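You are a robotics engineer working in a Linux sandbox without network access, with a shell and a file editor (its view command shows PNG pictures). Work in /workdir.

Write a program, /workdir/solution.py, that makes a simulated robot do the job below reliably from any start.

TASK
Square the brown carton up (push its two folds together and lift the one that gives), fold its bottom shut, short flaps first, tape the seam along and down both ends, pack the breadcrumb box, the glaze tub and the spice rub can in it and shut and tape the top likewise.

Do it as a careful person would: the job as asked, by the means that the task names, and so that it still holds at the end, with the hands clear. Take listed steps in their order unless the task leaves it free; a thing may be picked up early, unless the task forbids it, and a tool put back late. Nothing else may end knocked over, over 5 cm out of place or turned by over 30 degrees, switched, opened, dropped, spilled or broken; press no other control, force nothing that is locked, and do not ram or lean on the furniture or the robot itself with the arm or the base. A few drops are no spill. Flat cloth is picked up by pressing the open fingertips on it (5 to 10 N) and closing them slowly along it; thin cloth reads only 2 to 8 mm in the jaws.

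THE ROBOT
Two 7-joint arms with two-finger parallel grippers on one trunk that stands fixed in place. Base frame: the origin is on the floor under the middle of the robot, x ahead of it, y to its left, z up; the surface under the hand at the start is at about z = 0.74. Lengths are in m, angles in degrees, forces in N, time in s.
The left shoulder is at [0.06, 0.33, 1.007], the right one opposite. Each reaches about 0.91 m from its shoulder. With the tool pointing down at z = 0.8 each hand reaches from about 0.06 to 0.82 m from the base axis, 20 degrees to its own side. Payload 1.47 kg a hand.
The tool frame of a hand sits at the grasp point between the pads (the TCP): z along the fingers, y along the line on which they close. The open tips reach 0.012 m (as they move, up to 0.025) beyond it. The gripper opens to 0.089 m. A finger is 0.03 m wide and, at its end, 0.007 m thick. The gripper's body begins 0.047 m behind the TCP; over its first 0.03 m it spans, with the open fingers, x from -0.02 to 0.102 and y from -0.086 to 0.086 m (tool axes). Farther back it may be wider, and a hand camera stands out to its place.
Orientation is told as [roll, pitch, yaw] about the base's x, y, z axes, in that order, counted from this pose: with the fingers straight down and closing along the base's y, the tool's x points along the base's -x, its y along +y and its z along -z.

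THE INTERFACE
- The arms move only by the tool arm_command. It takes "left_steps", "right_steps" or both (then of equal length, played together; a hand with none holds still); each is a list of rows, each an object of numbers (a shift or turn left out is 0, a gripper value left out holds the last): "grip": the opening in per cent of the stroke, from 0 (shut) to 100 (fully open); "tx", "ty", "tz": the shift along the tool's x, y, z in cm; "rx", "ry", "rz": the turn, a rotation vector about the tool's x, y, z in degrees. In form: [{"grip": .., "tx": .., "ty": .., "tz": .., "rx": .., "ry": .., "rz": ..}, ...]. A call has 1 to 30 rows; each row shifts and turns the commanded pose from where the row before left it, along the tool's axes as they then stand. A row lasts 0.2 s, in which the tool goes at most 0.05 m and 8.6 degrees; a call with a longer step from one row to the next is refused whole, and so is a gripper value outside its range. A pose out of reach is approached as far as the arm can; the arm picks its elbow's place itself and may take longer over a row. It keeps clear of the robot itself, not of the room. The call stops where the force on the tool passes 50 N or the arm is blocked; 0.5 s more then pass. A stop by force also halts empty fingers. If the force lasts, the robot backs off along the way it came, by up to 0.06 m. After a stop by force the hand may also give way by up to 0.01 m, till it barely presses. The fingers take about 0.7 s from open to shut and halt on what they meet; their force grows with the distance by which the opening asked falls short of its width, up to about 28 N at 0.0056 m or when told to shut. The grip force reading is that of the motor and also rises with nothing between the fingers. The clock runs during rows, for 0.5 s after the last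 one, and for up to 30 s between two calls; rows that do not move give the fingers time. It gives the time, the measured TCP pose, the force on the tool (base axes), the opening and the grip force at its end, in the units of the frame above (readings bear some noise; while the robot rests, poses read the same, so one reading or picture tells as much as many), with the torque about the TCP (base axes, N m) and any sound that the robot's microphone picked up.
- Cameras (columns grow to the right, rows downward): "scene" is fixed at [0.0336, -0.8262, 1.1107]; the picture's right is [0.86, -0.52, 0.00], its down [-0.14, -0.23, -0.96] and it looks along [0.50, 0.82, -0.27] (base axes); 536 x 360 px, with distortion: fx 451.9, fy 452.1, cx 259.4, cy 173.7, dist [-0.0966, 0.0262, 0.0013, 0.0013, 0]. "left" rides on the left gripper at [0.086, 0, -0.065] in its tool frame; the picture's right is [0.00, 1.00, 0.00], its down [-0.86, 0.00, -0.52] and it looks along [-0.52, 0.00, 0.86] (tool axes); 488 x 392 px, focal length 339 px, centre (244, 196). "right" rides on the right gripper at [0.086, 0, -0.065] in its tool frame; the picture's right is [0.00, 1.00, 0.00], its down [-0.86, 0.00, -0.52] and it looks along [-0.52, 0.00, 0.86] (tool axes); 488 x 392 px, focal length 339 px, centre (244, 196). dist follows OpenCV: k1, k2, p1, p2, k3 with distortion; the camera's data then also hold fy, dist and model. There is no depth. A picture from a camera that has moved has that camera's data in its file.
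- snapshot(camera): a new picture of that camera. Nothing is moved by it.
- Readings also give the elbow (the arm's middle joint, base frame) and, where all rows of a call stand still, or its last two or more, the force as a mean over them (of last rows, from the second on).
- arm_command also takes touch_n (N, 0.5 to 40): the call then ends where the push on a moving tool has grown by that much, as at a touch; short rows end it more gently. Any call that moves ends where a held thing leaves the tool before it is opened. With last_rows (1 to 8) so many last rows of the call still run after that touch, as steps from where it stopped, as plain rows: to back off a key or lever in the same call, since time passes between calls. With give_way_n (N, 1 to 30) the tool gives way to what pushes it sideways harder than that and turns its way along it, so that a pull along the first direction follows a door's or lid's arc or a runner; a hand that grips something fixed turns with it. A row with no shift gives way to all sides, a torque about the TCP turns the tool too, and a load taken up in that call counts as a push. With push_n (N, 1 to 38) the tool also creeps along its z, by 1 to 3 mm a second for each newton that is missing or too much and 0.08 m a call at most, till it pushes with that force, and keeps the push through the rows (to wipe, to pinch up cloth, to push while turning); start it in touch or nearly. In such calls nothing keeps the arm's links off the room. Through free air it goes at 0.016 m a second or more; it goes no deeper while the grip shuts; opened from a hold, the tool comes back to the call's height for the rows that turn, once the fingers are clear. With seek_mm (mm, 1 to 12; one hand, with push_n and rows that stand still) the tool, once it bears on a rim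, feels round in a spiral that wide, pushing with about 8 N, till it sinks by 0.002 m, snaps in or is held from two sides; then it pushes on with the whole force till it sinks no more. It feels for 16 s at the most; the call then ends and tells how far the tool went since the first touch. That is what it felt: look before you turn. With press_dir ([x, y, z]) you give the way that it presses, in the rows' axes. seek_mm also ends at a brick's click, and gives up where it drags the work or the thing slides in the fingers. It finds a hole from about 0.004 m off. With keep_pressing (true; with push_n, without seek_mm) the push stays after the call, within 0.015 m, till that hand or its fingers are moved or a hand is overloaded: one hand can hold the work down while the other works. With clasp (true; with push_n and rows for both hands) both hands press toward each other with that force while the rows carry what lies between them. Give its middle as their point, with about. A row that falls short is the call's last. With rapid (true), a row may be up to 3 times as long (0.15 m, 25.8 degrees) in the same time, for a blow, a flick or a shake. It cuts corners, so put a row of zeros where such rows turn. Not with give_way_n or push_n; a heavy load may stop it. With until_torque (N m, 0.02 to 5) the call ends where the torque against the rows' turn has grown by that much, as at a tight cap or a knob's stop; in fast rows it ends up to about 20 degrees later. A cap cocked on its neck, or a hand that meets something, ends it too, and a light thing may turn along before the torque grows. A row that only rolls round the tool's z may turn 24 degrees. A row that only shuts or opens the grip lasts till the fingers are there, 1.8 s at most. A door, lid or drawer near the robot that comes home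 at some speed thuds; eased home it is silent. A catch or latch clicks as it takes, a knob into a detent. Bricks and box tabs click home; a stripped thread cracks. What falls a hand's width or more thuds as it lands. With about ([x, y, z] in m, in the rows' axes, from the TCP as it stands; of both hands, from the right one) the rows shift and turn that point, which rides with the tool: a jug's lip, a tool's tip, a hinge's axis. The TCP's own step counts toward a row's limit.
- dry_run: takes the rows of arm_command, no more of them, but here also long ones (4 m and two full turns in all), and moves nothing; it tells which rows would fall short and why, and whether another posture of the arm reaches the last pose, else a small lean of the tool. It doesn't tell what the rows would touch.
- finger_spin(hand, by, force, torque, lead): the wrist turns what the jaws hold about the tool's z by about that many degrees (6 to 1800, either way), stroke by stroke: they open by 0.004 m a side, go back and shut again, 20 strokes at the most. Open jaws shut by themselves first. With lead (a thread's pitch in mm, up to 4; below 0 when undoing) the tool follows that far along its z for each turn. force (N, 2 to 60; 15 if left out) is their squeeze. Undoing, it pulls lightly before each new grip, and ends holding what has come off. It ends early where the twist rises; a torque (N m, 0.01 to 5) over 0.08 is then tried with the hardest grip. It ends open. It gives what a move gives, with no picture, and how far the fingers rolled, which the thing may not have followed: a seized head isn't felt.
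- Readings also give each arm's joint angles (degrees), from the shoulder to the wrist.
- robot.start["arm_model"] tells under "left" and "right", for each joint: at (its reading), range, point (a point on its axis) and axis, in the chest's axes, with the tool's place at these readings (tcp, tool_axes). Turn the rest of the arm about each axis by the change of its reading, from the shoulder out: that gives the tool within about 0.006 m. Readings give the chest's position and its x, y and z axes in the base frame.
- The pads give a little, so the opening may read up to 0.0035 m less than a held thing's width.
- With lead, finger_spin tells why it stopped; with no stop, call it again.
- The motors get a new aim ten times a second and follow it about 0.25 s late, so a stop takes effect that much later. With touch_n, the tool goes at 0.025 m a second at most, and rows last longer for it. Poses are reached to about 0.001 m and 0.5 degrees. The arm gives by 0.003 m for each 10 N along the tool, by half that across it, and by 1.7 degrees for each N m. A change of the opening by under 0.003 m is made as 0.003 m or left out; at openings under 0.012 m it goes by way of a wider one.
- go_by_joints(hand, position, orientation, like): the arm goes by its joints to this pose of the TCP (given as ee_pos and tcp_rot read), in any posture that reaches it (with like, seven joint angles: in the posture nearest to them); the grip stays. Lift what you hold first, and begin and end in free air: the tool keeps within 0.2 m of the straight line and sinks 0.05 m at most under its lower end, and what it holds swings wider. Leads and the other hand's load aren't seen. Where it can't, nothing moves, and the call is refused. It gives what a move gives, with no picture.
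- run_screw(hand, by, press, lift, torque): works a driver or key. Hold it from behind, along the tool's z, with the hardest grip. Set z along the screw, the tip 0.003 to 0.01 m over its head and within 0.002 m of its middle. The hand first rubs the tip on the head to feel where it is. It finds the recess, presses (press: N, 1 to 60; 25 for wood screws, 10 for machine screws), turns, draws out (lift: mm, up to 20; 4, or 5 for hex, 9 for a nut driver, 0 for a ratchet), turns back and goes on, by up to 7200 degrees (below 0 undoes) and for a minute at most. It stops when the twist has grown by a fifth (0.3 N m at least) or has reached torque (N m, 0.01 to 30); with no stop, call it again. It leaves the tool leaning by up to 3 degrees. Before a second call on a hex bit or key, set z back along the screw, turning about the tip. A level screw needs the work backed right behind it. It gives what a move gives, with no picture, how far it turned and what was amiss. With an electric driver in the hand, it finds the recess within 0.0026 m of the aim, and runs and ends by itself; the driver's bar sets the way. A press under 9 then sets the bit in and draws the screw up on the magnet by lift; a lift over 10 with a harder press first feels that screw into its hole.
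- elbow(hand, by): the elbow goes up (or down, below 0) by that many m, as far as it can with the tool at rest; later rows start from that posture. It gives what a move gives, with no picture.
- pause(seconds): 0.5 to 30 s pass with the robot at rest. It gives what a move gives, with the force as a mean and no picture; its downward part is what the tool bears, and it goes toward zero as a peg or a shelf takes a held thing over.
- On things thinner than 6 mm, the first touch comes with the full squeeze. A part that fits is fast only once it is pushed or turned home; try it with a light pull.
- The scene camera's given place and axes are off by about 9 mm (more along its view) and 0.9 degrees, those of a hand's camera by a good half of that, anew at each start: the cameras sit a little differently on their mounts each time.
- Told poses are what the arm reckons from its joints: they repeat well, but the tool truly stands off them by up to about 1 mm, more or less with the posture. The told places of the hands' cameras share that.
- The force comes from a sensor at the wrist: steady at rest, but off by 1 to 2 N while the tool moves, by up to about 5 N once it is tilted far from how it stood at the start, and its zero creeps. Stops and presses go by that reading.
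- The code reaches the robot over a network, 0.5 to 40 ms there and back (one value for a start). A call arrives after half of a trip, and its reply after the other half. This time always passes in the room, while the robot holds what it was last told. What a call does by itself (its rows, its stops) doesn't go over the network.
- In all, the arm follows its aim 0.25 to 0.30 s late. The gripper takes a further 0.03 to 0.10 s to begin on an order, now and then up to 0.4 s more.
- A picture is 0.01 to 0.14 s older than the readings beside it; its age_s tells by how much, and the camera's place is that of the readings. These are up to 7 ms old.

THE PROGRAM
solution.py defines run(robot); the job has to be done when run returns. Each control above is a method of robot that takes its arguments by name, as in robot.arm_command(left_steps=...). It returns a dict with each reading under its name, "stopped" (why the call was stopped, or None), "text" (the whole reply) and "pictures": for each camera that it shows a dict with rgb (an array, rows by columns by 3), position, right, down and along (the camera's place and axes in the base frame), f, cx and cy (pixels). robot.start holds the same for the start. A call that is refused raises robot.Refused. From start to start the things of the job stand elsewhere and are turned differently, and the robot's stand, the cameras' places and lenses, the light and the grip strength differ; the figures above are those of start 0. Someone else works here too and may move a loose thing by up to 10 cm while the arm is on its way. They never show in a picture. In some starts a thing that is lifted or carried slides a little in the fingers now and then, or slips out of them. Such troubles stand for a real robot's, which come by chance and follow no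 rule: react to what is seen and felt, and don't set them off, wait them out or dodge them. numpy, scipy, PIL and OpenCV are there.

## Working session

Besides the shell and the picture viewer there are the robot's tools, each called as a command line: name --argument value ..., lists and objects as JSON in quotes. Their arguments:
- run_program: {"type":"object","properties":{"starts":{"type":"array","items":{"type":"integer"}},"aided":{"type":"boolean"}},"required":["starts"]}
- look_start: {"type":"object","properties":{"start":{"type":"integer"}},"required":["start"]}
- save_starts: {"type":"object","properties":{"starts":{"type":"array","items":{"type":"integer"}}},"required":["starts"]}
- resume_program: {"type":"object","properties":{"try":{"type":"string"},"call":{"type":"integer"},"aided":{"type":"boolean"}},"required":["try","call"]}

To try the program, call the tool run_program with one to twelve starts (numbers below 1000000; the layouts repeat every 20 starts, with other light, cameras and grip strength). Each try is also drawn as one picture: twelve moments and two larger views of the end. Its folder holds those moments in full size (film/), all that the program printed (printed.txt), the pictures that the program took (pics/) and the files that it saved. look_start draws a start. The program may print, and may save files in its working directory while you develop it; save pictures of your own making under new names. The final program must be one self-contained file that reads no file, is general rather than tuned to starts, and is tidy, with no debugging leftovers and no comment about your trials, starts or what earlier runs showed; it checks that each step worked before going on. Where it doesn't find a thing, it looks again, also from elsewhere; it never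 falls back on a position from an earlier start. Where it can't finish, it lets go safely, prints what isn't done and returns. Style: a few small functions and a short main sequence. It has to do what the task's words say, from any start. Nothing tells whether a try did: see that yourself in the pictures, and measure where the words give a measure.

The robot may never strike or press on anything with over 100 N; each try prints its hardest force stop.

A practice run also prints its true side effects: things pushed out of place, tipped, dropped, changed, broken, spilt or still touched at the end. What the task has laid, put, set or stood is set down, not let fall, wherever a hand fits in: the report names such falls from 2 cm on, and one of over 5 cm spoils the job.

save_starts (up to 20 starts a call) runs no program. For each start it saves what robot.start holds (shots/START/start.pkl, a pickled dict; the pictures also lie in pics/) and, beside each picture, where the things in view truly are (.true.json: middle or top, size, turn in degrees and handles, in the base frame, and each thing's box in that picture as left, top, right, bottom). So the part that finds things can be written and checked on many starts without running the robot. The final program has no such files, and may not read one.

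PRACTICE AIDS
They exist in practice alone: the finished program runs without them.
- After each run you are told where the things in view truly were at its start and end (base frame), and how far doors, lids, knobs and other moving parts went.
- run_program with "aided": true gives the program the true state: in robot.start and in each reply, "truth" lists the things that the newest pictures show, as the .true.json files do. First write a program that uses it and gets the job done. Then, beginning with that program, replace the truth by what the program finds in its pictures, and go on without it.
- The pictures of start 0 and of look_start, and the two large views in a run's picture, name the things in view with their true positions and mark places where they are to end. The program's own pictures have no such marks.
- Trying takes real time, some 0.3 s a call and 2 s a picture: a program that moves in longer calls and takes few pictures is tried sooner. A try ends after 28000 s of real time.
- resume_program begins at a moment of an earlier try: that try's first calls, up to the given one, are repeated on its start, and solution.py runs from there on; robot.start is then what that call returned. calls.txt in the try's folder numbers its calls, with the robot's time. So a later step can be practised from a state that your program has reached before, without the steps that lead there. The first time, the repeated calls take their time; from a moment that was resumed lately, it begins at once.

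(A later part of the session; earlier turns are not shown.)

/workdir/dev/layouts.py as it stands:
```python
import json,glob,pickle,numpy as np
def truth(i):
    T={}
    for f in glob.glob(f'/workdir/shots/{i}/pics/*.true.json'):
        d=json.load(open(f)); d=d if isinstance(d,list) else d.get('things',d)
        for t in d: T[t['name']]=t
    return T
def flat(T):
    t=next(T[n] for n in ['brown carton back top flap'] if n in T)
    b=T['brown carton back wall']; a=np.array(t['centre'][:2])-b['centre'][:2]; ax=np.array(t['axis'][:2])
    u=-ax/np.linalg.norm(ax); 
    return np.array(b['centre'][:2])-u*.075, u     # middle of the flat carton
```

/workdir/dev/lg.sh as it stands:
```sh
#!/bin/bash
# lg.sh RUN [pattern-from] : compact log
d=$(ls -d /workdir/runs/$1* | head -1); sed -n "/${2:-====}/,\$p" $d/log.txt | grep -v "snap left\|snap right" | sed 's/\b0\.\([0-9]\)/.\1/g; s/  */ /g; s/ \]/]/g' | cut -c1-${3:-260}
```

```bash
cd /workdir; cat src/6_*.py src/8_*.py
```

```text
# ---------------------------------------------------------------- paths of the hands

LONG_WALL, SHORT_WALL = 0.21, 0.15                  # from crease to crease
ON_FLAPS = TABLE + LONG_HINGE + FLAP - 0.001        # height of the walls' middle, standing on open flaps
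ON_BOTTOM = TABLE + LONG_HINGE + CARD / 2           # the same on the shut bottom
GUN_GRIP = vec(-0.036, -0.017, TABLE + 0.029)       # where the handle is held, in the gun's frame
ROLLER = vec(0.177, 0.034, 0)                       # the roller's axis in the frame of the holding tool
ROLLER_RADIUS = 0.012


def pinch_poses(place, angle, slope, gap):
    """Shut fingertips on the two folds, with the walls at an angle and the lower long wall sloping."""
    u, steep = place.along, angle - slope
    down = toward(u, -Z, slope)
    diagonal = LONG_WALL * down + SHORT_WALL * toward(u, Z, steep)
    left = place.point(z=TABLE + 0.005 + LONG_WALL * np.sin(np.radians(slope))) - u * (diagonal @ u) / 2
    out = unit(diagonal) * (gap + 0.001 + 0.001 * ramp(angle, 0, 90))
    tilts = max(min(2 * slope, 30), steep - 48), -np.clip(min(angle - 5, 88 - steep), 0, 15)
    overlaps = 0.0035 + 0.006 * ramp(angle, 35, 75), 0.0035 + 0.004 * ramp(angle, 0, 3)
    return {hand: tool_at(fold, frame(toward(-Z, u, tilt), place.across), vec(0, 0.007 * SIDE[hand], TIP - overlap))
            for hand, fold, tilt, overlap in zip(HANDS, (left - out, left + diagonal + out), tilts, overlaps)}


def squaring_paths(start, end, gap):
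    """Opens the flat carton between its folds, bends it past square and lays it on a long wall."""
    def level(angle):
        opposite, beside = SHORT_WALL * toward(Y, X, angle)[:2]
        return (np.degrees(np.arctan2(opposite, LONG_WALL + beside)) - 5) * ramp(angle, 25, 60)

    states = [(angle, level(angle)) for angle in [1, 3, 5, 7, *range(10, 137, 3), 137]]
    turning = np.array([states[-1], (128, 28), (116, 11), (106, 6), (95, 6)])
    states += [tuple(a + (b - a) * k) for a, b in zip(turning, turning[1:]) for k in np.linspace(0.2, 1, 5)]
    poses, peak = [], 0
    for angle, slope in states:
        peak = max(peak, angle)
        share = vec(ramp(peak, 30, 90), ramp(peak, 50, 130), ramp(peak, 50, 120))
        place = Place(*(start + np.subtract(end, start) * share))
        poses.append(pinch_poses(place, angle, slope, gap - 0.003 * ramp(peak, 30, 10)))
    return by_hand(poses)


def by_hand(poses):
    return {hand: [pose[hand] for pose in poses] for hand in poses[0]}


def tipping(start, end, heights, lift):
    """Poses of the carton's middle while its near end is tipped up and it goes from place to place."""
    motions = []
    for k in np.linspace(0, 1, 16):
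        place = Place(*(start + np.subtract(end, start) * vec(k, k, ramp(k, 0.2, 1))))
        z = TABLE + lift + toward(X, Y, 90 * k)[:2] @ (np.array(heights) - TABLE)
        motions.append(Pose(place.point(z=z), turn(Z, place.heading) @ turn(X, -90 * k)))
    return [motions[0].at_height(heights[0])] + motions + [motions[-1].at_height(heights[1])]


def carried(motions, grasp):
    """The poses of a hand that rides with a body, grasp being its pose at the first motion."""
    first = motions[0]
    offset, R = first.R.T @ (grasp.p - first.p), first.R.T @ grasp.R
    return [Pose(motion.p + motion.R @ offset, motion.R @ R) for motion in motions]


def clasp_grasp(place, hand, half_width, z, pitch):
    """Two fingertips against one of the carton's side walls."""
    inward = place.along * SIDE[hand]
    R = frame(toward(toward(-Z, place.across, pitch), inward, 46), -inward)
    return tool_at(place.point(z=z) - inward * half_width, R, vec(-FINGER, 0, 0.019))


def fold_pose(hinge, inward, angle, radius, lean, face=1):
    """A shut fingertip on a flap's outer (face 1) or inner face (-1), the hand leaning outward."""
    R = frame(toward(-Z, inward, lean), -inward)
    normal = face * toward(-inward, Z, angle)
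    tip = hinge + radius * toward(Z, inward, angle) + normal * (0.002 + FINGER * abs(R[:, 0] @ normal))
    return tool_at(tip, R, vec(0, 0, TIP))


def sweep(start, end, step=6):
    return np.linspace(start, end, int(abs(end - start) / step) + 2)


def flap_paths(inward, middle, half, start, stop, lean, face=1):
    """Each hand on one of two facing flaps; inward is the way that the left hand's flap folds."""
    paths = {}
    for hand in HANDS:
        way = inward * SIDE[hand]
        paths[hand] = [fold_pose(middle - way * (half - CARD / 2), way, angle, 0.052, lean, face)
                       for angle in sweep(start, stop)]
    return paths


def long_flap_paths(place, height, start, stop, lean, face=1):
    return flap_paths(place.across, place.point(z=height + LONG_HINGE), HALF_WIDE, start, stop, lean, face)


def backing_paths(place, height):
    """Each hand's finger comes to rest inside a long wall, by its crease."""
    return {hand: [fold_pose(place.point(0, SIDE[hand] * (gap - HALF_WIDE + CARD / 2), height + LONG_HINGE),
                             place.across * SIDE[hand], 0, -0.003, 0, -1) for gap in (0.01, 0.01, 0)] for hand in HANDS}


def edge_flap_path(place, height, hand, angles):
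    """Folds a long flap by bearing down on its top edge, which keeps the carton from sliding, then on its face."""
    inward, roll = place.across * SIDE[hand], 30 * (hand == "left")
    hinge = place.point(z=height + LONG_HINGE) - inward * (HALF_WIDE - CARD / 2)
    poses = []
    for angle in angles:
        on_face = fold_pose(hinge, inward, angle, 0.052, 38)
        on_edge = tool_at(hinge + FLAP * toward(Z, inward, angle) - Z * 0.002, on_face.R, vec(0, 0, TIP))
        poses.append(Pose(on_edge.blend(on_face, ramp(angle, 20, 66)).p, on_face.R @ turn(Z, roll)))
    return poses


def seam_pose(place, top):
    """Two fingertips on the shut long flaps, one on each side of the seam near its end."""
    return tool_at(place.point(0.075, z=top), frame(toward(-Z, -place.along, 26), place.along), vec(0, 0, 0.02))


def seam_path(place, top):
    """From the seam up and out of the tape gun's way."""
    pose = seam_pose(place, top)
    return [pose, pose.moved(Z * 0.05), pose.moved(Z * 0.08 - place.across * 0.18)]


def steadying_pose(place, top):
    """Two fingertips on the left long flap, out of the way of the tape gun."""
    R = frame(toward(-Z, place.across, 40), -place.across)
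    return tool_at(place.point(-0.02, -0.063, top), R, vec(FINGER, 0, 0.019))


def gun_grasp(place):
    return Pose(place.point(*GUN_GRIP), frame(-Z, place.along))


def gun_pose(place, along, z, elevation):
    """Holds the gun over the seam with its roller at a spot and the handle raised from the way it goes."""
    R = frame(np.cross(place.along, Z), -toward(place.along, Z, elevation))
    return tool_at(place.point(along, z=z), R, ROLLER)


def taping_legs(place, top):
    """The gun's way as named legs: the roller comes from the right, runs up the far wall, along and down."""
    wall = HALF_LONG + ROLLER_RADIUS
    legs = {"come": [(-wall - 0.014, 0.06, 95), (-wall - 0.014, -0.052, 95)],
            "up": [(-wall, -0.052, 95), (-wall, 0, 95), (-wall, 0.014, 95), (-0.116, 0.022, 95)],
            "half": [(-0.106, 0.012, 95), (-0.03, 0.011, 90)],
            "on": [(-0.03, 0.012, 90), (0.03, 0.01, 75), (0.1, 0.007, 48), (0.113, 0.007, 46), (0.128, 0.008, 45),
                   (0.134, -0.012, 45)],
            "down": [(wall, -0.012, 45), (wall, -0.054, 45), (wall, -0.054, 53)],
            "leave": [(wall + 0.03, -0.054, 56), (wall + 0.04, 0.07, 58)]}
    poses = {name: [gun_pose(place, along, top + z, elevation) for along, z, elevation in leg]
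             for name, leg in legs.items()}
    beside = gun_pose(place, -0.08, max(top + 0.06, 0.93), 80).moved(place.across * 0.2)
    poses["come"].insert(0, beside)
    poses["leave"].append(beside)
    return poses


def packing_path(good, place, heading, goal):
    """From a good's top over the flaps into the carton; the hand is tilted so that it fits in there.

    The headings are those of the hand's camera."""
    poses, start = [], place._replace(heading=heading)
    for k in np.linspace(0, 1, 8):
        spot = Place(*(start + np.subtract(goal, start) * k))
        R = frame(toward(-Z, spot.along, 14 if good is BOX else -12), spot.along)
        poses.append(tool_at(spot.point(z=good.solids[0][:, 2].max() - (0.008 if good is CAN else 0.012)), R, vec(0, 0, 0.02)))
    return [poses[0], *(pose.moved(Z * 0.2) for pose in poses), poses[-1].moved(Z * 0.035)]


def attempt(scene, name, step, *arguments):
    """Does a step, and again after letting go if it goes wrong; tells whether it worked."""
    for count in range(ATTEMPTS):
        try:
            if count:
                scene.hands.let_go()
            step(scene, *arguments)
            return True
        except (Trouble, scene.hands.robot.Refused) as trouble:
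            print(f"Trying to {name}: {trouble}.")
    return False


def run(robot):
    scene = Scene(Hands(robot))
    for done, entry in enumerate(JOB):
        if not attempt(scene, *entry):
            print("Not done:", "; ".join(name for name, *_ in JOB[done:]))
            break
    attempt(scene, "take the hands away", lambda scene: scene.hands.let_go())
```

```bash
cd /workdir; cat src/7_*.py
```

```text
# ---------------------------------------------------------------- steps

LYING = carton_shape(OPEN, OPEN, TABLE + HALF_WIDE, turn(X, 90))
ON_END = carton_shape(OPEN, SHUT, TABLE + HALF_LONG, np.column_stack([Z, -X, -Y]))


class End(NamedTuple):
    """One end of the carton while it is uppermost."""
    name: str
    lower: tuple        # the flaps at the other end
    height: float       # of the walls' middle
    peak: float         # how far its short flaps can be bent
    leftmost: float     # y of the place where it is taped, on a narrow table

    def shape(self, short=0, long=0):
        return carton_shape((short, long), self.lower, self.height)

    @property
    def top(self):
        return self.height + LONG_HINGE + CARD / 2

    @property
    def clear(self):
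        """A height at which the fingers pass over its upright flaps."""
        return self.top + 0.125


BOTTOM = End("bottom", OPEN, ON_FLAPS, 137, -0.07)
TOP = End("top", SHUT, ON_BOTTOM, 128, -0.02)
SET, ROOF, SPREAD = 75, 50, -22     # where flaps spring back to: folded short, folded long and spread long ones


def make_room(scene):
    """Slides the flat carton on the table if something stands too near one of its folds."""
    def plan(place):
        moves = sorted(itertools.product(np.arange(-0.08, 0.05, 0.02), (-0.02, 0, 0.02), range(-16, 17, 8)),
                       key=lambda move: np.linalg.norm(np.multiply(move, (1, 1, 0.003))))
        wanted = [(u, v, -0.005) for u in np.linspace(-0.18, 0.18, 7) for v in np.linspace(-0.126, 0.126, 7)]
        goal = scene.roomiest([Place(*np.add(place, move)) for move in moves],
                              wanted + [(u, v, 0.034) for u in (-0.181, 0.181) for v in (-0.015, 0.015)])
        return {hand: [Pose(spot.point(-0.1 * SIDE[hand], z=TABLE + TIP + 0.02), frame(-Z, spot.across))
                       for spot in (place, goal)] for hand in HANDS}

    hands, (start, goal) = scene.hands, plan(scene.places[CARTON])["left"]
    if np.linalg.norm(goal.p - start.p) < 0.001:
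        return
    paths = plan(scene.approach(CARTON, plan, TABLE + 0.12, grip=0))
    for hand in HANDS:
        hands.press(hand, -Z, 5, 0.022)
    hands.move({hand: [path[1].at_height(hands.aim[hand].p[2])] for hand, path in paths.items()}, step=0.008)
    scene.find(FLAT)


def pinch(hands, poses_at, gaps, way, newtons):
    """Narrows the gap between the hands and the carton until they press on it from both sides."""
    free = hands.force("right") - hands.force("left")
    for gap in gaps:
        hands.move(poses_at(gap), step=0.005)
        force = (hands.force("right") - hands.force("left") - free) @ way / 2
        if force > newtons:
            break
    if force < 2:
        raise Trouble("the carton was not felt between the hands")
    return gap


def square(scene):
    """Pinches the flat carton between its folds, opens it and bends it till it stays square."""
    hands, end = scene.hands, scene.squaring_spot()

    def beside(place, gap=0.007):
        return by_hand([pinch_poses(place, 0, 0, gap)])

    def plan(place):
        return {hand: beside(place)[hand] + path for hand, path in squaring_paths(place, end, 0.007).items()}

    make_room(scene)
    start = scene.approach(CARTON, plan, TABLE + 0.12, grip=0)
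    pinch(hands, lambda gap: beside(start, gap), np.arange(0.002, -0.0045, -0.001), start.along, 6)
    paths, hands.clear = squaring_paths(start, end, 0), TABLE + 0.21
    with scene.making(LYING):
        hands.move(part(paths, 0, -20), step=0.02)
        hands.wait(5)
        hands.move(part(paths, -20), step=0.02)
        hands.move({"left": [hands.aim["left"].moved(-end.along * 0.02)],
                    "right": [hands.aim["right"].moved(end.along * 0.03 + Z * 0.015)]}, step=0.006)
        scene.places[CARTON] = end


def tumble(scene, wanted, facing, goal, half_width, heights, pitches):
    """Clasps the carton between both hands, which face it turned by an angle, and tips its near end up."""
    hands = scene.hands

    def paths(place, gap):
        start = place._replace(heading=place.heading + facing)
        motions, z = tipping(start, goal, heights, 0.02), max(heights[0], TABLE + 0.1)
        return {hand: carried(motions, clasp_grasp(start, hand, half_width + gap, z, pitch))
                for hand, pitch in zip(HANDS, pitches)}

    place = scene.approach(CARTON, lambda place: paths(place, 0.025), heights[0] + 0.13, grip=55)
    hands.move(part(paths(place, 0.009), 0, 1), step=0.006)
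    gap = pinch(hands, lambda gap: part(paths(place, gap), 0, 1), (0.006, *np.arange(0.003, -0.007, -0.0015)),
                toward(X, Y, place.heading + facing), 2)
    hands.clear = heights[1] + 0.13
    with scene.making(wanted):
        hands.move(part(paths(place, gap), 1), step=0.03, clasp=True, push_n=5)
        hands.move(part(paths(place, 0.03), -1), step=0.008)
        scene.places[CARTON] = goal


def stand_up(scene):
    tumble(scene, BOTTOM.shape(), 0, scene.folding_spot(), HALF_LONG, (TABLE + HALF_WIDE, ON_FLAPS), (40, 40))


def lay_over(scene):
    spot = scene.taping_spot(BOTTOM.leftmost)
    goal = Place(spot.x + 0.04, np.clip(spot.y - 0.025, -0.15, -0.11), -90)
    tumble(scene, ON_END, 90, goal, HALF_WIDE, (ON_FLAPS, TABLE + HALF_LONG), (24, 42))


def carry(scene, plan, height, wanted, goal):
    """Takes the carton by a flap at the first pose of a planned path and sets it down at the last."""
    hands = scene.hands
    path = plan(scene.approach(CARTON, lambda place: {"right": [backed(plan(place)[0], 0.06)] + plan(place)}, height, 40))
    hands.move({"right": path[:1]}, step=0.015)
    hands.take("right", 0.0005, 0.008)
    with scene.making(wanted):
        hands.move({"right": path[:-1]}, step=0.025)
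        hands.move({"right": path[-1:]}, step=0.006)
        hands.release("right", 0.033)
        hands.move({"right": [backed(hands.aim["right"], 0.05)]}, step=0.025)
        scene.places[CARTON] = goal


def open_upward(scene):
    """Stands the carton on its bottom by one long flap."""
    goal = scene.folding_spot()

    def plan(place):
        motions = tipping(place, goal._replace(heading=goal.heading - 90), (TABLE + HALF_LONG, ON_BOTTOM), 0.02)
        spot = place.point(CARD / 2 - HALF_WIDE, -0.112, TABLE + HALF_LONG + 0.025)
        return carried(motions, Pose(spot, frame(toward(-Z, place.across, 43), Z)))

    carry(scene, plan, TABLE + 0.26, TOP.shape(), goal)


def swivel(scene, end, goal):
    """Turns and shifts the standing carton to a place by its far long flap, unless it is there."""
    def plan(place):
        spots = [Place(*(place + np.subtract(goal, place) * k)) for k in np.linspace(0, 1, 12)]
        poses = [Pose(spot.point(0, HALF_WIDE - CARD / 2, end.top + 0.06), frame(-Z, -spot.along)) for spot in spots]
        return poses[:1] + [pose.moved(Z * 0.008) for pose in poses] + poses[-1:]

    for _ in range(ATTEMPTS):
        scene.places[CARTON] = scene.places[CARTON].facing(-130)
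        if scene.places[CARTON].distance(goal) < 0.035:
            return
        carry(scene, plan, end.clear, scene.shapes[CARTON], goal)
    raise Trouble("the carton does not come to its place")


def bend(hands, paths, seconds):
    """Bends flaps along paths, holds them while their creases set and lets them spring back."""
    hands.move(part(paths, 0, 1))
    free = {hand: hands.force(hand) for hand in HANDS}
    hands.move(paths, step=0.02)
    felt = min(np.linalg.norm(hands.force(hand) - free[hand]) for hand in HANDS)
    hands.wait(seconds)
    hands.move({hand: path[::-1][:len(path) * 2 // 3 + 1] for hand, path in paths.items()}, step=0.02)
    if felt < 1.5:
        raise Trouble("a flap was not felt")


def spread_long_flaps(scene):
    """Bends the top's long flaps outward to let a hand in, while a finger backs the opposite wall."""
    def paths(place, hand):
        return {**backing_paths(place, TOP.height), hand: long_flap_paths(place, TOP.height, 20, -50, 25, -1)[hand]}

    def plan(place):
        return {hand: paths(place, "left")[hand] + paths(place, "right")[hand] for hand in HANDS}

    swivel(scene, TOP, scene.folding_spot())
    place = scene.approach(CARTON, plan, TOP.clear, grip=0)
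    for hand in HANDS:
        bend(scene.hands, paths(place, hand), 2)
    scene.find(TOP.shape(0, SPREAD))


def raise_long_flaps(scene):
    def plan(place):
        return long_flap_paths(place, TOP.height, SPREAD - 20, 7, 20)

    bend(scene.hands, plan(scene.approach(CARTON, plan, TOP.clear, grip=0)), 2)
    scene.shapes[CARTON] = TOP.shape()


def fold_short_flaps(scene, end):
    """Folds both at once, so that the carton stays put."""
    def plan(place):
        return flap_paths(place.along, place.point(z=end.height + SHORT_HINGE), HALF_LONG, -20, end.peak, 22)

    swivel(scene, end, scene.folding_spot())
    paths = plan(scene.approach(CARTON, plan, end.clear, grip=0))
    with scene.making(end.shape(SET)):
        bend(scene.hands, paths, 3)


def turn_seam(scene, end):
    swivel(scene, end, scene.taping_spot(end.leftmost))


def fold_long_flaps(scene, end):
    """Folds the left long flap while the right hand keeps the short ones down, then the right one."""
    hands = scene.hands

    def plan(place):
        hold = Pose(place.point(0, 0.03, end.height + SHORT_HINGE), frame(-Z, place.across))
        left, right = (edge_flap_path(place, end.height, hand, range(0, 89, 4)) for hand in HANDS)
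        return {"left": [left[0].moved(Z * 0.02)] + left,
                "right": [hold.moved(Z * 0.04), hold, hold.at_height(end.clear), right[0].at_height(end.clear)] + right}

    left, right = plan(scene.approach(CARTON, plan, end.clear, grip={"left": 0, "right": 100})).values()
    with scene.making(end.shape(SET, ROOF)):
        free = hands.force("left")
        hands.move({"left": left[1:2], "right": right[1:2]}, step=0.008)
        hands.move({"left": left[1:18]}, step=0.015)
        hands.move({"right": right[2:3]})
        hands.move({"right": [right[3], right[4].moved(Z * 0.01)]}, grip=0)
        hands.move({"left": left[18:]}, step=0.015)
        hands.press("left", -Z, 10, 0.02, free)
        hands.move({"right": right[4:]}, step=0.015)
        hands.wait(3)


# ---------------------------------------------------------------- packing

def packing_choice(scene, good, along, cameras):
    """The hand and the headings of its camera, at the good and in the carton, that strain the arm least."""
    carton, seen = scene.places[CARTON], scene.places[good.name]
    choices = []
    for hand, ahead in (("left", -45), ("right", 45)):
        headings = ahead + np.array([0, -60, 60, -120, 120])
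        if good is BOX:
            headings = {round(seen.facing(heading).heading) for heading in headings}
        for heading, camera in itertools.product(headings, cameras):
            goal = Place(*carton.point(along)[:2], ahead + (carton.heading + camera - ahead + 180) % 360 - 180)
            path = packing_path(good, seen, heading, goal)
            lens = path[0].p + path[0].R @ CAMERA_PLACE - carton.point()
            if abs(lens @ carton.along) > HALF_LONG + 0.035 or abs(lens @ carton.across) > HALF_WIDE + 0.07:
                effort = scene.hands.effort(hand, [path[1]] + path) + 3 * (hand == "right")
                choices.append((effort, hand, heading, goal))
                if effort < 1.5:
                    return choices[-1][1:]
    return min(choices)[1:]


def in_carton(scene, name):
    carton = scene.places[CARTON]
    offset = scene.places[name].point() - carton.point()
    return abs(offset @ carton.along) < HALF_LONG and abs(offset @ carton.across) < HALF_WIDE


def pack(scene, good, along, cameras):
    """Sets a good into the carton at a spot along it, with the hand's camera at one of some angles to that way."""
    hands = scene.hands
    hand, heading, goal = packing_choice(scene, good, along, cameras)

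    def plan(place):
        return {hand: packing_path(good, place, place.facing(heading).heading if good is BOX else heading, goal)}

    poses = plan(scene.approach(good.name, plan, TABLE + 0.13, grip=85))[hand]
    try:
        hands.take(hand, 0.044, 0.058)
        hands.move({hand: poses[1:-1]}, step=0.035)
        hands.move({hand: poses[-1:]}, step=0.02)
        hands.shift(hand, -Z * 0.04, step=0.004, touch_n=2.5)
        hands.release(hand, 0.005)
        hands.shift(hand, Z * 0.02, step=0.007)
        hands.move({hand: poses[-2:-1]}, step=0.03, grip=45)
        scene.places[good.name] = goal
        packed = scene.still_there(good.name, [hand])
    except Trouble as trouble:
        print(f"Broke off: {trouble}.")
        hands.let_go()
        packed = False
    if not packed:
        scene.find(scene.shapes[CARTON])
        scene.find(good)
    if not in_carton(scene, good.name):
        raise Trouble(f"the {good.name} is not in the carton")
    del scene.places[good.name]


# ---------------------------------------------------------------- taping

RIPS = {"up": 2, "half": 2, "on": 5, "down": 2}     # at least so often the tape is heard on each stretch


def hold_seam(scene, end):
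    """Presses the long flaps shut with the left hand and tells where that leaves the seam."""
    def plan(place):
        return {"left": [seam_pose(place, end.top + 0.07)] + seam_path(place, end.top)}

    hands = scene.hands
    place = scene.approach(CARTON, plan, end.top + 0.1, grip=80)
    free = hands.force("left")
    hands.move({"left": [seam_pose(place, end.top + 0.008)]}, step=0.01)
    hands.press("left", -Z, 16, 0.02, free)
    hands.holding_down.add("left")
    place, contrast = seam_line(scene.view("left"), place, end.top)
    if contrast < 0.03:
        raise Trouble("the long flaps do not meet")
    scene.places[CARTON] = place
    return place


def steady_carton(hands, place, end):
    """Moves the left hand from the seam to the edge of the top, where the tape gun passes it."""
    steady = steadying_pose(place, end.top)
    hands.move({"left": seam_path(place, end.top)[1:]}, step=0.03)
    hands.swing("left", [steady.moved(Z * 0.08 - place.across * 0.16), steady])
    hands.move({"left": [steady.moved(Z * 0.04), steady.moved(Z * 0.005)]}, step=0.025, grip=60)
    hands.press("left", -Z, 14, 0.025)


def take_gun(scene, way):
    """Lifts the tape gun in a posture that suits its way and the way back."""
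    def plan(gun):
        home = gun_grasp(scene.gun_home or gun)
        return {"right": [gun_grasp(gun), gun_grasp(gun).at_height(1), *way, home.at_height(1), home]}

    gun = scene.approach(GUN.name, plan, TABLE + 0.15, grip=50)
    scene.hands.take("right", 0.017, 0.027)
    scene.gun_home = scene.gun_home or gun
    scene.hands.move({"right": [gun_grasp(gun).at_height(1)]}, step=0.035)


def lay_gun_down(scene):
    hands, home = scene.hands, gun_grasp(scene.gun_home)
    hands.move({"right": [home.at_height(1), home.moved(Z * 0.06)]}, step=0.035)
    hands.move({"right": [home.moved(-Z * 0.01)]}, touch_n=10)
    hands.release("right", 0.023)
    scene.places[GUN.name], scene.gun_home = scene.gun_home, None


def put_gun_back(scene):
    """Finds the tape gun if it was lost on its way, and takes it back to its place."""
    if scene.gun_home:
        scene.find(GUN)
        take_gun(scene, [])
        lay_gun_down(scene)


def run_gun(scene, place, end, legs):
    """Rolls the gun up the far wall, along the seam and down the near wall, listening for the tape."""
    hands = scene.hands
    hands.move({"right": legs["come"][:-1]}, step=0.035)
    hands.move({"right": legs["come"][-1:]}, step=0.02)
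    free = hands.force("right")
    try:
        for name, push in (("up", place.along), ("half", -Z), ("on", -Z), ("down", -place.along)):
            if name == "on":
                steady_carton(hands, place, end)
            hands.heard.clear()
            hands.press("right", push, 6.5, 0.04, free, give=0.001 if push[2] == 0 else 0.0004)
            depth = (hands.aim["right"].p - legs[name][0].p) @ push
            hands.move({"right": [pose.moved(push * depth) for pose in legs[name][1:]]}, step=0.005)
            scene.tape_laid[end.name, name] += hands.heard["rip"]
            if scene.tape_laid[end.name, name] < RIPS[name]:
                raise Trouble("the tape did not come off the roll")
    finally:
        if "right" in hands.carrying:
            hands.shift("right", -push * 0.035, step=0.01)
            roller = hands.aim["right"].p + hands.aim["right"].R @ ROLLER
            over = hands.aim["right"].moved(Z * (end.top + 0.07 - roller[2]))
            hands.move({"right": [over, legs["leave"][-1]]}, step=0.035)
            lay_gun_down(scene)


def tape(scene, end):
    """Holds the long flaps shut with the left hand while the right one tapes them."""
    hands = scene.hands
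    put_gun_back(scene)
    place = hold_seam(scene, end)
    legs = taping_legs(place, end.top)
    with scene.making(end.shape(*SHUT)):
        take_gun(scene, sum(legs.values(), []))
        run_gun(scene, place, end, legs)
        hands.shift("left", Z * 0.05 - place.across * 0.03)
        hands.holding_down.clear()
    if any(scene.tape_laid[end.name, name] < least for name, least in RIPS.items()):
        raise Trouble(f"the tape on the {end.name} is not whole")


# ---------------------------------------------------------------- the job

JOB = [("look over the table", Scene.survey),
       ("square the carton", square),
       ("stand it bottom up", stand_up),
       ("fold the bottom's short flaps", fold_short_flaps, BOTTOM),
       ("turn the bottom's seam to the tape gun", turn_seam, BOTTOM),
       ("fold the bottom's long flaps", fold_long_flaps, BOTTOM),
       ("tape the bottom", tape, BOTTOM),
       ("put the tape gun back", put_gun_back),
       ("lay the carton over", lay_over),
       ("stand it top up", open_upward),
       ("spread the top's long flaps", spread_long_flaps),
       ("pack the breadcrumb box", pack, BOX, 0, (90, -90)),
       ("pack the glaze tub", pack, TUB, 0.066, (180,)),
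       ("pack the spice rub can", pack, CAN, -0.066, (0,)),
       ("raise the top's long flaps", raise_long_flaps),
       ("fold the top's short flaps", fold_short_flaps, TOP),
       ("turn the top's seam to the tape gun", turn_seam, TOP),
       ("fold the top's long flaps", fold_long_flaps, TOP),
       ("tape the top", tape, TOP),
       ("put the tape gun back", put_gun_back)]
```

```bash
cd /workdir; cat dev/tail.py dev/fake.py dev/s.sh dev/ed.py
```

```text
# ================================================================ dev tail
import base64, pickle, traceback, time
from PIL import Image
np.set_printoptions(precision=3, suppress=True, linewidth=250)
LOG = open('log.txt', 'w'); TRUTH = {}; ARMS = {}; LASTQ = {}; DEV = dict(n=N0, step=-1, fit=0)
def log(*a): print(*a, file=LOG, flush=True)
def where():
    fs = [f for f in traceback.extract_stack() if f.name not in ('where', 'call', 'run', '<lambda>', 'move', 'wrapped', 'best_fit') and f.filename == __file__]
    return '>'.join(f.name for f in fs[:4])
def carton_truth(T):
    o = ''
    walls = [T.get(n) for n in ('brown carton', 'brown carton back wall', 'brown carton left wall', 'brown carton right wall')]
    c = [None if w is None else np.array(w['centre']) for w in walls]
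    mid = (c[0] + c[1]) / 2 if c[0] is not None and c[1] is not None else (c[2] + c[3]) / 2 if c[2] is not None and c[3] is not None else None
    if mid is not None: o += f' mid={mid}'
    if walls[0]: o += f" yaw={walls[0].get('yaw')} tilt={walls[0].get('tilt')}"
    o += ' ' + ' '.join(''.join(w[0] for w in n.split()[2:-1]) + ('W' if 'wall' in n else '') + '=%.0f' % t['now'] for n, t in sorted(T.items()) if 'now' in t and n.startswith('brown'))
    return o
def truth_of(name, T):
    if name == 'carton': return carton_truth(T)
    return ' '.join(f"{t['centre']} yaw={t.get('yaw')} tilt={t.get('tilt')}" for n, t in T.items() if name in n and 'centre' in t)
class Proxy:
    def __init__(s, robot): s.r = robot; s.Refused = robot.Refused; s.start = dict(robot.start)
    def __getattr__(s, name):
        def call(**k):
            rows = max(len(k.get(h + '_steps', [])) for h in HANDS)
            if DEV['step'] in SNAP and rows > CHUNK and not any(w in where() for w in ('withdraw', 'ready', 'find')):
                for i in range(0, rows, CHUNK):
                    r = call(**{a: b[i:i + CHUNK] if a.endswith('_steps') else b for a, b in k.items()})
                    if r['stopped']: break
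                return r
            try: r = getattr(s.r, name)(**k)
            except s.r.Refused as e:
                DEV['n'] += REFUSED_COUNTS; log('   REFUSED', name, where(), str(e)[:300]); raise
            DEV['n'] += 1
            if name == 'snapshot':
                TRUTH.clear(); TRUTH.update({t['name']: t for t in r.get('truth') or []})
                log(DEV['n'], 'snap', k['camera'], *([carton_truth(TRUTH)] if k['camera'] == 'scene' else [])); return r
            opts = {a: (len(b) if a.endswith('steps') else b) for a, b in k.items() if a not in ('position', 'orientation', 'like')}
            o = f"{DEV['n']} {r['t']:.1f} {where()} " + ' '.join(f"{a.replace('_steps', '')}={b}" for a, b in opts.items())
            for h in HANDS:
                o += f" |{h[0].upper()} {np.array(r[h + '_ee_pos'])} F{np.round(r[h + '_wrist_force'], 1)} w{r[h + '_grip_width'] * 1000:.1f}"
                q = np.array(r[h + '_joint angles']); st = ARMS[h].strain(q)
                if len(k.get(h + '_steps', [])) > 1 and h in LASTQ and not r['stopped']:
                    e = LASTQ[h]; W = ARMS[h].forward(e)[0]
                    for row in k[h + '_steps']:
                        W = Pose(W.p + W.R @ vec(row['tx'], row['ty'], row['tz']) / 100, W.R @ Rotation.from_rotvec([row['rx'], row['ry'], row['rz']], degrees=True).as_matrix())
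                        e = None if e is None else ARMS[h].solve(W, e, 10)
                    if e is None or np.abs(e - q).max() > 7: o += f" DEVIATES from{LASTQ[h].round().astype(int)} emu{None if e is None else e.round().astype(int)} real{q.round().astype(int)}"
                LASTQ[h] = q
                if st > 6 and DEV['step']: o += f' STRAIN{st:.0f}'
                if name == 'go_by_joints' and k['hand'] == h or st > 6 and DEV['step'] or r['stopped'] and 'block' in r['stopped']: o += f" q{np.round(r[h + '_joint angles']).astype(int)}"
            if 'roll' in where() or '>tape>' in where():
                Pr = Pose(np.array(r['right_ee_pos']), Rotation.from_euler('xyz', r['right_tcp_rot'], degrees=True).as_matrix() @ TOOL_DOWN); pl = DEV['scene'].places['carton']; d = Pr.p + Pr.R @ ROLLER - pl.point()
                o += f" ROLLER {d @ pl.along * 1000:.0f} {(d[2] - (BOTTOM if DEV['step'] < 9 else TOP).top) * 1000:.0f} e{np.degrees(np.arctan2(-Pr.R[2, 0], -Pr.R[:, 0] @ pl.along)):.0f}"
            notes = [l for l in r['text'].split('\n') if not l.startswith(('t:', 'left_', 'right_', 'chest', 'stops so', 'left joints allow', 'right joints allow', 'stopped'))]
            log(o.replace('  ', ' ').replace('[ ', '['), *([f"STOP {r['stopped']}"] if r['stopped'] else []), *[n[:200] for n in notes])
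            if name == 'arm_command' and DEV['step'] in SNAP and not EYE and rows >= SNAP_ROWS and not any(w in where() for w in ('withdraw', 'ready', 'find')): s.snapshot(camera='scene')
            if EYE and rows >= EYE and DEV['step'] in SNAP and 'scene' in DEV:
                for h in list(DEV['scene'].hands.carrying):
                    s.snapshot(camera=h); g = TRUTH.get('red tape gun')
                    if g: Pr = Pose(np.array(r['right_ee_pos']), Rotation.from_euler('xyz', r['right_tcp_rot'], degrees=True).as_matrix() @ TOOL_DOWN); log('   INHAND', (Pr.R.T @ (g['centre'] - Pr.p) * 1000).round(), g.get('yaw'), g.get('tilt'), 'T', np.round(Pr.R.T @ r['right_wrist_torque'], 2))
            return r
        return call
real_fit = best_fit
def best_fit(views, shapes, starts):
    t0 = time.process_time(); fit, shape, place = real_fit(views, shapes, starts)
    if shape is None: log('   FIT none', shapes[0].name); return fit, shape, place
    DEV['fit'] += 1
    log(f"   FIT#{DEV['fit']} {where()} {shape.name}[{[s is shape for s in shapes].index(True)}/{len(shapes)}] {fit:.2f} {np.array(place)} from {np.array(starts[0])} ({len(views)} views {time.process_time() - t0:.1f}s) TRUE {truth_of(shape.name, TRUTH)}")
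    if len(views) < 7 or fit < .9:
        ims = []
        for v in views[-4:]:
            im = v.rgb.copy(); cv2.drawContours(im, cv2.findContours((silhouette(v, shape, place) == 2).astype(np.uint8), cv2.RETR_LIST, cv2.CHAIN_APPROX_NONE)[0], -1, (0, 255, 255), 1); ims.append(im)
        Image.fromarray(np.hstack(ims)).save(f"fit{DEV['fit']:02d}.jpg", quality=88)
        pickle.dump([(v.hand, {k: x for k, x in v.picture.items()}) for v in views] + [dict(TRUTH), tuple(starts[0])], open(f"fit{DEV['fit']:02d}.pkl", 'wb'))
    return fit, shape, place
real_seam = seam_line
def seam_line(view, place, top):
    r = real_seam(view, place, top); DEV['fit'] += 1; log(f"   SEAM#{DEV['fit']} {r[1]:.3f} {np.array(r[0])} from {np.array(place)} TRUE {carton_truth(TRUTH)}")
    pickle.dump([(view.hand, dict(view.picture)), dict(TRUTH), tuple(place)], open(f"fit{DEV['fit']:02d}.pkl", 'wb')); return r
real_sample = View.sample
def sample(view, layer, grid):
    r = real_sample(view, layer, grid)
    if len(grid) == 6:
        DEV['fit'] += 1; log(f"   TAPE#{DEV['fit']}", np.round(np.linalg.norm(np.median(r[:, :3], axis=1) - np.median(r[:, 3:], axis=1), axis=1), 2)); im = view.rgb.copy()
        for u, v in view.project(np.array(grid)).reshape(-1, 2): cv2.circle(im, (int(u + .5), int(v + .5)), 1, (0, 0, 255), -1)
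        Image.fromarray(im).save(f"tape{DEV['fit']:02d}.png")
    return r
View.sample = sample
def freeze(v):
    return ('Place', tuple(v)) if isinstance(v, Place) else {k: freeze(x) for k, x in v.items()} if isinstance(v, dict) else v
def thaw(v):
    return Place(*v[1]) if isinstance(v, tuple) and v and isinstance(v[0], str) and v[0] == 'Place' else {k: thaw(x) for k, x in v.items()} if isinstance(v, dict) else v
def tape_shows(scene, end, side):
    """Tells whether tape, which is yellower than card or gleams, covers one half of the seam and runs down that end."""
    place = scene.places[FLAT.name]
    pose = eye_pose(place.point(side * 0.235, z=1.13), place.point(side * 0.09, z=0.86), 90 + side * 65)
    scene.hands.ready({"right": [pose]}, grip=100)
    view = scene.view("right")
    place = refine([view], end.shape(*SHUT), place)
    spots = [(along, end.top) for along in (0.01, 0.035, 0.06, 0.085)] + [(HALF_LONG, end.top - z) for z in (0.018, 0.032)]
    grid = [[place.point(side * along, across, z) for across in (-0.008, 0, 0.008, -0.055, -0.045, 0.045, 0.055)]
            for along, z in spots]
    _, yellow, light = tints(view)
    looks = view.sample(np.dstack([yellow, np.log(light) / 2]), grid)
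    return np.all(np.linalg.norm(np.median(looks[:, :3], axis=1) - np.median(looks[:, 3:], axis=1), axis=1) > 0.1)


real_tape = tape
def tape(scene, end):
    real_tape(scene, end)
    if SHOWS:
        for side in (1, -1):
            try: tape_shows(scene, end, side)
            except Trouble as e: log('   TAPE view failed', e)
for n in (6, 17): JOB[n] = (JOB[n][0], tape, JOB[n][2]) if JOB[n][1] is real_tape else JOB[n]
class Until(BaseException): pass
def dev_step(n, step):
    def wrapped(scene, *args):
        if n < FIRST: return
        if n == FIRST and STATE and DEV['step'] < 0:
            st = pickle.loads(base64.b64decode(STATE)); vars(scene).update(thaw(st['scene'])); scene.hands.clear = st['clear']; scene.hands.arms['left'].wall = st.get('wall', .5)
        DEV['scene'] = scene; DEV['step'] = n; ARMS['left'].wall = scene.hands.arms['left'].wall
        if n == 1: log('WALL', ARMS['left'].wall, 'LEAFLET', scene.leaflet)
        pickle.dump(dict(n=DEV['n'], scene=freeze({k: v for k, v in vars(scene).items() if k != 'hands'}), clear=scene.hands.clear, wall=scene.hands.arms['left'].wall,
                         model={k: scene.hands.robot.start[k] for k in ('arm_model', 'chest position')}), open(f'state{n:02d}.pkl', 'wb'))
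        if n > LAST: raise Until
        log(f'==== {n} {JOB[n][0]} (after call {DEV["n"]})')
        try: return step(scene, *args)
        except Exception as e:
            log('!!!!', repr(e), '' if isinstance(e, Trouble) else traceback.format_exc()); print('!!', n, repr(e)[:150])
            if HALT: scene.hands.robot.snapshot(camera='scene'); raise Until
            raise
        finally:
            if n and END_SNAP: scene.hands.robot.snapshot(camera='scene')
    return wrapped
for n, job in enumerate(JOB): JOB[n] = (job[0], dev_step(n, job[1]), *job[2:])
real_run = run
def run(robot):
    robot = Proxy(robot)
    if STATE: robot.start.update(pickle.loads(base64.b64decode(STATE))['model'])
    ARMS.update({h: Arm(robot.start, h) for h in HANDS})
    try: real_run(robot)
    except Until: pass
"""kinematic stand-in for the robot: checks code and postures over the 20 layouts"""
import warnings; warnings.simplefilter('ignore')
import sys,pickle,glob,time,traceback
sys.path.insert(0,'/workdir/dev')
from layouts import truth,flat
for f in sorted(glob.glob('/workdir/src/*.py')): exec(compile(open(f).read(),f,'exec'))
import os; VERB=os.environ.get('V'); LIM=float(os.environ.get('LIM',4)); STEPS=eval(os.environ.get('STEPS','range(99)'))
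GUNS={0:(.45,-.43,10),2:(.40,-.46,10),4:(.53,-.40,10),6:(.54,-.44,10),8:(.42,-.42,20),10:(.42,-.4,10),11:(.47,-.42,36),16:(.47,-.40,10),17:(.55,-.40,10),18:(.5,-.45,20),19:(.55,-.36,10)}
class Fake:
    class Refused(Exception): pass
    def __init__(s,i):
        s.start=pickle.load(open(f'/workdir/shots/{i}/start.pkl','rb')); s.A={h:Arm(s.start,h) for h in HANDS}
        s.q={h:np.array(s.start[h+'_joint angles']) for h in HANDS}; s.P={h:s.A[h].forward(s.q[h])[0] for h in HANDS}; s.t=0; s.near=s.handle=1; s.gun=0; s.why={}; s.worst={h:0 for h in HANDS}; s.g=dict(left=.089,right=.089)
        s.start=dict(s.start,**s.reply())
    def reply(s):
        r=dict(t=s.t,stopped=None,text='heard: rip')
        for h in HANDS:
            r[h+'_ee_pos']=s.P[h].p; r[h+'_tcp_rot']=Rotation.from_matrix(s.P[h].R@TOOL_DOWN).as_euler('xyz',degrees=True)
            r[h+'_joint angles']=s.q[h]; r[h+'_wrist_force']=s.P[h].p*0+np.random.randn(3)*30; r[h+'_grip_width']=s.g[h]
        return r
    def arm_command(s,**k):
        for i in range(30):
            for h,r in [(h,k[h+'_steps'][i]) for h in HANDS if i<len(k.get(h+'_steps',[]))]:
                d=vec(r['tx'],r['ty'],r['tz'])/100; w=vec(r['rx'],r['ry'],r['rz']); assert np.linalg.norm(d)<=.05 and np.linalg.norm(w)<=8.6
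                P=s.P[h]; s.P[h]=Pose(P.p+P.R@d,P.R@Rotation.from_rotvec(w,degrees=True).as_matrix())
                q=s.A[h].solve(s.P[h],s.q[h],20)
                if q is None: raise Trouble(f'{h} out of reach at {s.P[h].p.round(3)} q={s.q[h].round()}')
                s.q[h]=q; s.see(h,'rows')
        s.t+=.5+.2*max(len(k.get(h+'_steps',[])) for h in HANDS); return s.reply()
    def pause(s,seconds): s.t+=seconds; return s.reply()
    def see(s,h,how):
        A=s.A[h]; q=s.q[h]; w=A.strain(q)
        def body(h):
            P,pts,ax=s.A[h].forward(s.q[h]); wr=P.p-.25*P.R[:,2]
            return np.vstack([P.p-np.outer(np.linspace(.07,.25,6),P.R[:,2]),np.linspace(pts[5],pts[3],8)])
        d=np.linalg.norm(body('left')[:,None]-body('right'),axis=2).min()
        if d<s.near: s.near=d; s.nearwhy=(np.unravel_index(np.linalg.norm(body('left')[:,None]-body('right'),axis=2).argmin(),(14,14)),s.P['left'].p.round(2),s.P['right'].p.round(2),s.q['left'].round(),s.q['right'].round())
        if h=='right' and any(f.name=='roll' for f in traceback.extract_stack()) or s.gun:
            P,pts,ax=s.A['right'].forward(s.q['right']); e=P.p-.118*P.R[:,0]-pts[2]; s.handle=min(s.handle,np.linalg.norm(e-ax[2]*(e@ax[2])))
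        if w>s.worst[h]:
            _,pts,ax=A.forward(q); s.worst[h]=w
            fn=[f.name+':'+str(f.lineno) for f in traceback.extract_stack() if 'src/' in f.filename]
            s.why[h]=f"{how} {'>'.join(fn[:4])} p={s.P[h].p.round(2)} q={q.round().astype(int)} elbow y={pts[3][1]:.2f} z={pts[3][2]:.2f} out={(pts[3]+.1*ax[3])[1]:.3f}"
    def go_by_joints(s,hand,position,orientation,like):
        s.t+=1+np.abs(s.q[hand]-like).max()/60; s.q[hand]=np.array(like); s.P[hand]=s.A[hand].forward(s.q[hand])[0]; s.see(hand,'joints'); return s.reply()
def setup(i):
    T=truth(i); R=Fake(i); S=Scene(Hands(R)); c,u=flat(T)
    tp=lambda n:Place(*T[n]['centre'][:2],T[n]['yaw'])
    P={'carton':Place(*c,np.degrees(np.arctan2(u[1],u[0]))),'tape gun':tp('red tape gun') if 'red tape gun' in T else Place(*GUNS[i]),**{g.name:tp(g.name) for g in GOODS}}
    L=tp('carton leaflet') if 'carton leaflet' in T else {11:Place(.74,-.1,-110),13:Place(.78,-.1,-90),15:Place(.81,-.1,-90),17:Place(.82,-.1,-90),18:Place(.73,-.1,-95)}[i]
    f=L.point(0,-.0965); a=L.along[0]/L.along[1]
    def survey(s): [s.hands.swing(h, [Pose(vec(0.47, y, 1.13), frame(-Z, -Y))]) for h,y in (('right',-.28),('left',.18))]; a_=s.hands.arms['left']; a_.wall=R.A['left'].wall=max(a_.wall,{4:.6,10:.59,19:.6,17:.61,7:.55,8:.55,1:.55}.get(i,0)); s.views_from(OUTLOOKS); s.places=P; s.leaflet=vec(a,f[0]-a*f[1])
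    JOB[0]=('survey',survey); return R,S
Scene.view=lambda s,h:None
Scene.identify=lambda s,v,shapes:shapes[0]
best_fit=lambda v,shapes,starts:(1,shapes[0],starts[0])
refine=lambda v,sh,p:p
tints=lambda v:(1,1,1)
class V0:
    def sample(s,l,g): return np.array([[[1],[1],[1],[0],[0],[0],[0]]]*6)
Scene.view=lambda s,h:V0()
Hands.take=lambda s,*a:None
Hands.press=lambda s,h,d,*a:s.shift(h,d*.01)
real_postures=Arm.postures
NAMES='J1 J2 J3 J4 J5 J6 J7 straight J4hi wrist swivel low in wall pole'.split()
def terms(A,joints):
    _, points, axes = A.forward(joints); housing = points[3] + 0.1 * axes[3]
    return f"q={joints.round().astype(int)} p={A.forward(joints)[0].p.round(2)} out={housing[1]:.3f}/{A.wall:.2f} ey={points[3][1]:.2f} ez={points[3][2]:.2f}"
def explain(A,path,now):
    global MOST_STRAIN
    keep=MOST_STRAIN; MOST_STRAIN=300; F=real_postures(A,path,now); MOST_STRAIN=keep; o=''
    for st,q in F[:2]:
        poses=path[:1]
        for pose in path[1:]: poses+=poses[-1].line_to(pose,poses[-1].steps_to(pose,.05,12))
        w=(0,q); sw=A.swing_strain(now,q)
        for P in poses:
            q=A.solve(P,q,10)
            if q is None: break
            if A.strain(q)>w[0]: w=(A.strain(q),q)
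        o+=f'\n        best {st:.0f} swing {sw:.0f} {terms(A,w[1])}'
    return o or ' none'
real_swing=Hands.swing
def swing(s,hand,path):
    try: real_swing(s,hand,path)
    except Trouble as e: raise Trouble(str(e)+explain(s.arms[hand],path,s.joints(hand)))
Hands.swing=swing
real_choice=packing_choice; CH=[]
def packing_choice(scene,good,*a):
    t=time.process_time(); r=real_choice(scene,good,*a); CH.append(f"{good.name[0]}({scene.places[good.name].x:.2f},{scene.places[good.name].y:.2f}){r[0][0].upper()}{r[1]:.0f}>{r[2].heading:.0f}/{time.process_time()-t:.0f}s"); return r
def one(i):
    CH.clear(); return one_(i)+(' '+' '.join(CH) if VERB else '')
def one_(i):
    R,S=setup(i); o=f'{i:2d}'
    for n,(name,step,*args) in enumerate(JOB):
        R.worst={h:0 for h in HANDS}; R.near=R.handle=1
        if n not in STEPS: break
        for _ in range(6):
            try: step(S,*args); break
            except Missed: continue
            except Trouble as e: o+=f'\n     [{name}: {e}]'; R.q={h:np.array(R.start[h+'_joint angles']) for h in HANDS}; R.P={h:R.A[h].forward(R.q[h])[0] for h in HANDS}; S.hands.aim=dict(R.P); S.hands.reading=R.reply(); return o
        w=max(R.worst.values())
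        h=HANDS[R.worst["right"]==w]
        if w>LIM: o+=f'\n   {n}{h[0]} {w:.0f} {R.why[h]}' if VERB else f' {n}{h[0].upper()}:{w:.0f}'
        if R.near<.115: o+=f' {n}near{R.near:.2f}'+(str(R.nearwhy) if VERB else '')
        if R.handle<.16: o+=f' {n}gun{R.handle:.3f}'
        if n==0: o+=' S=%.2f %.2f F=%.2f %.2f W=%.2f %.2f %.0f'%(*S.squaring_spot()[:2],*S.folding_spot()[:2],*S.taping_spot(TOP.leftmost))
    return o+f' t={R.t:.0f}'
if __name__=='__main__':
    from multiprocessing import Pool
    for r in Pool(2).imap(one,[int(a) for a in sys.argv[1:]] or range(20)): print(r,flush=True)
#!/bin/bash
/workdir/dev/lg.sh "$1" "${2:-====}" 400 | grep -v "${3:-withdraw\|swing\|ready}" | sed 's/ [bflr][bt]=-\?[01]\b//g; s/ w0.0//g; s/snap scene//; s/ [lr]W=[0-9]*//g; s/ from \[[^]]*\]//; s/ ([0-9]* views [0-9.]*s)//; s/F\[-\?\.\?[0-9]\? \?-\?0\?\.[0-9]\? -\?0\?\.[0-9]\? -\?0\?\.[0-9]\?\]//g; s/F\[-\?0\?\.[0-9]\? -\?0\?\.[0-9]\? -\?0\?\.[0-9]\?\]//g; s/left=/l/; s/right=/r/; s/  */ /g' | cut -c1-${4:-200}
def sub(f,a,b,n=1):
    f='/workdir/'+f if not f.startswith('/') else f
    s=open(f).read(); assert a in s,(f,a); open(f,'w').write(s.replace(a,b) if n==0 else s.replace(a,b,n))
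B,A,C,V,S,P,T,M=[f'src/{n}.py' for n in '1_base 2_arms 3_camera 4_vision 5_scene 6_paths 7_steps 8_main'.split()]
```

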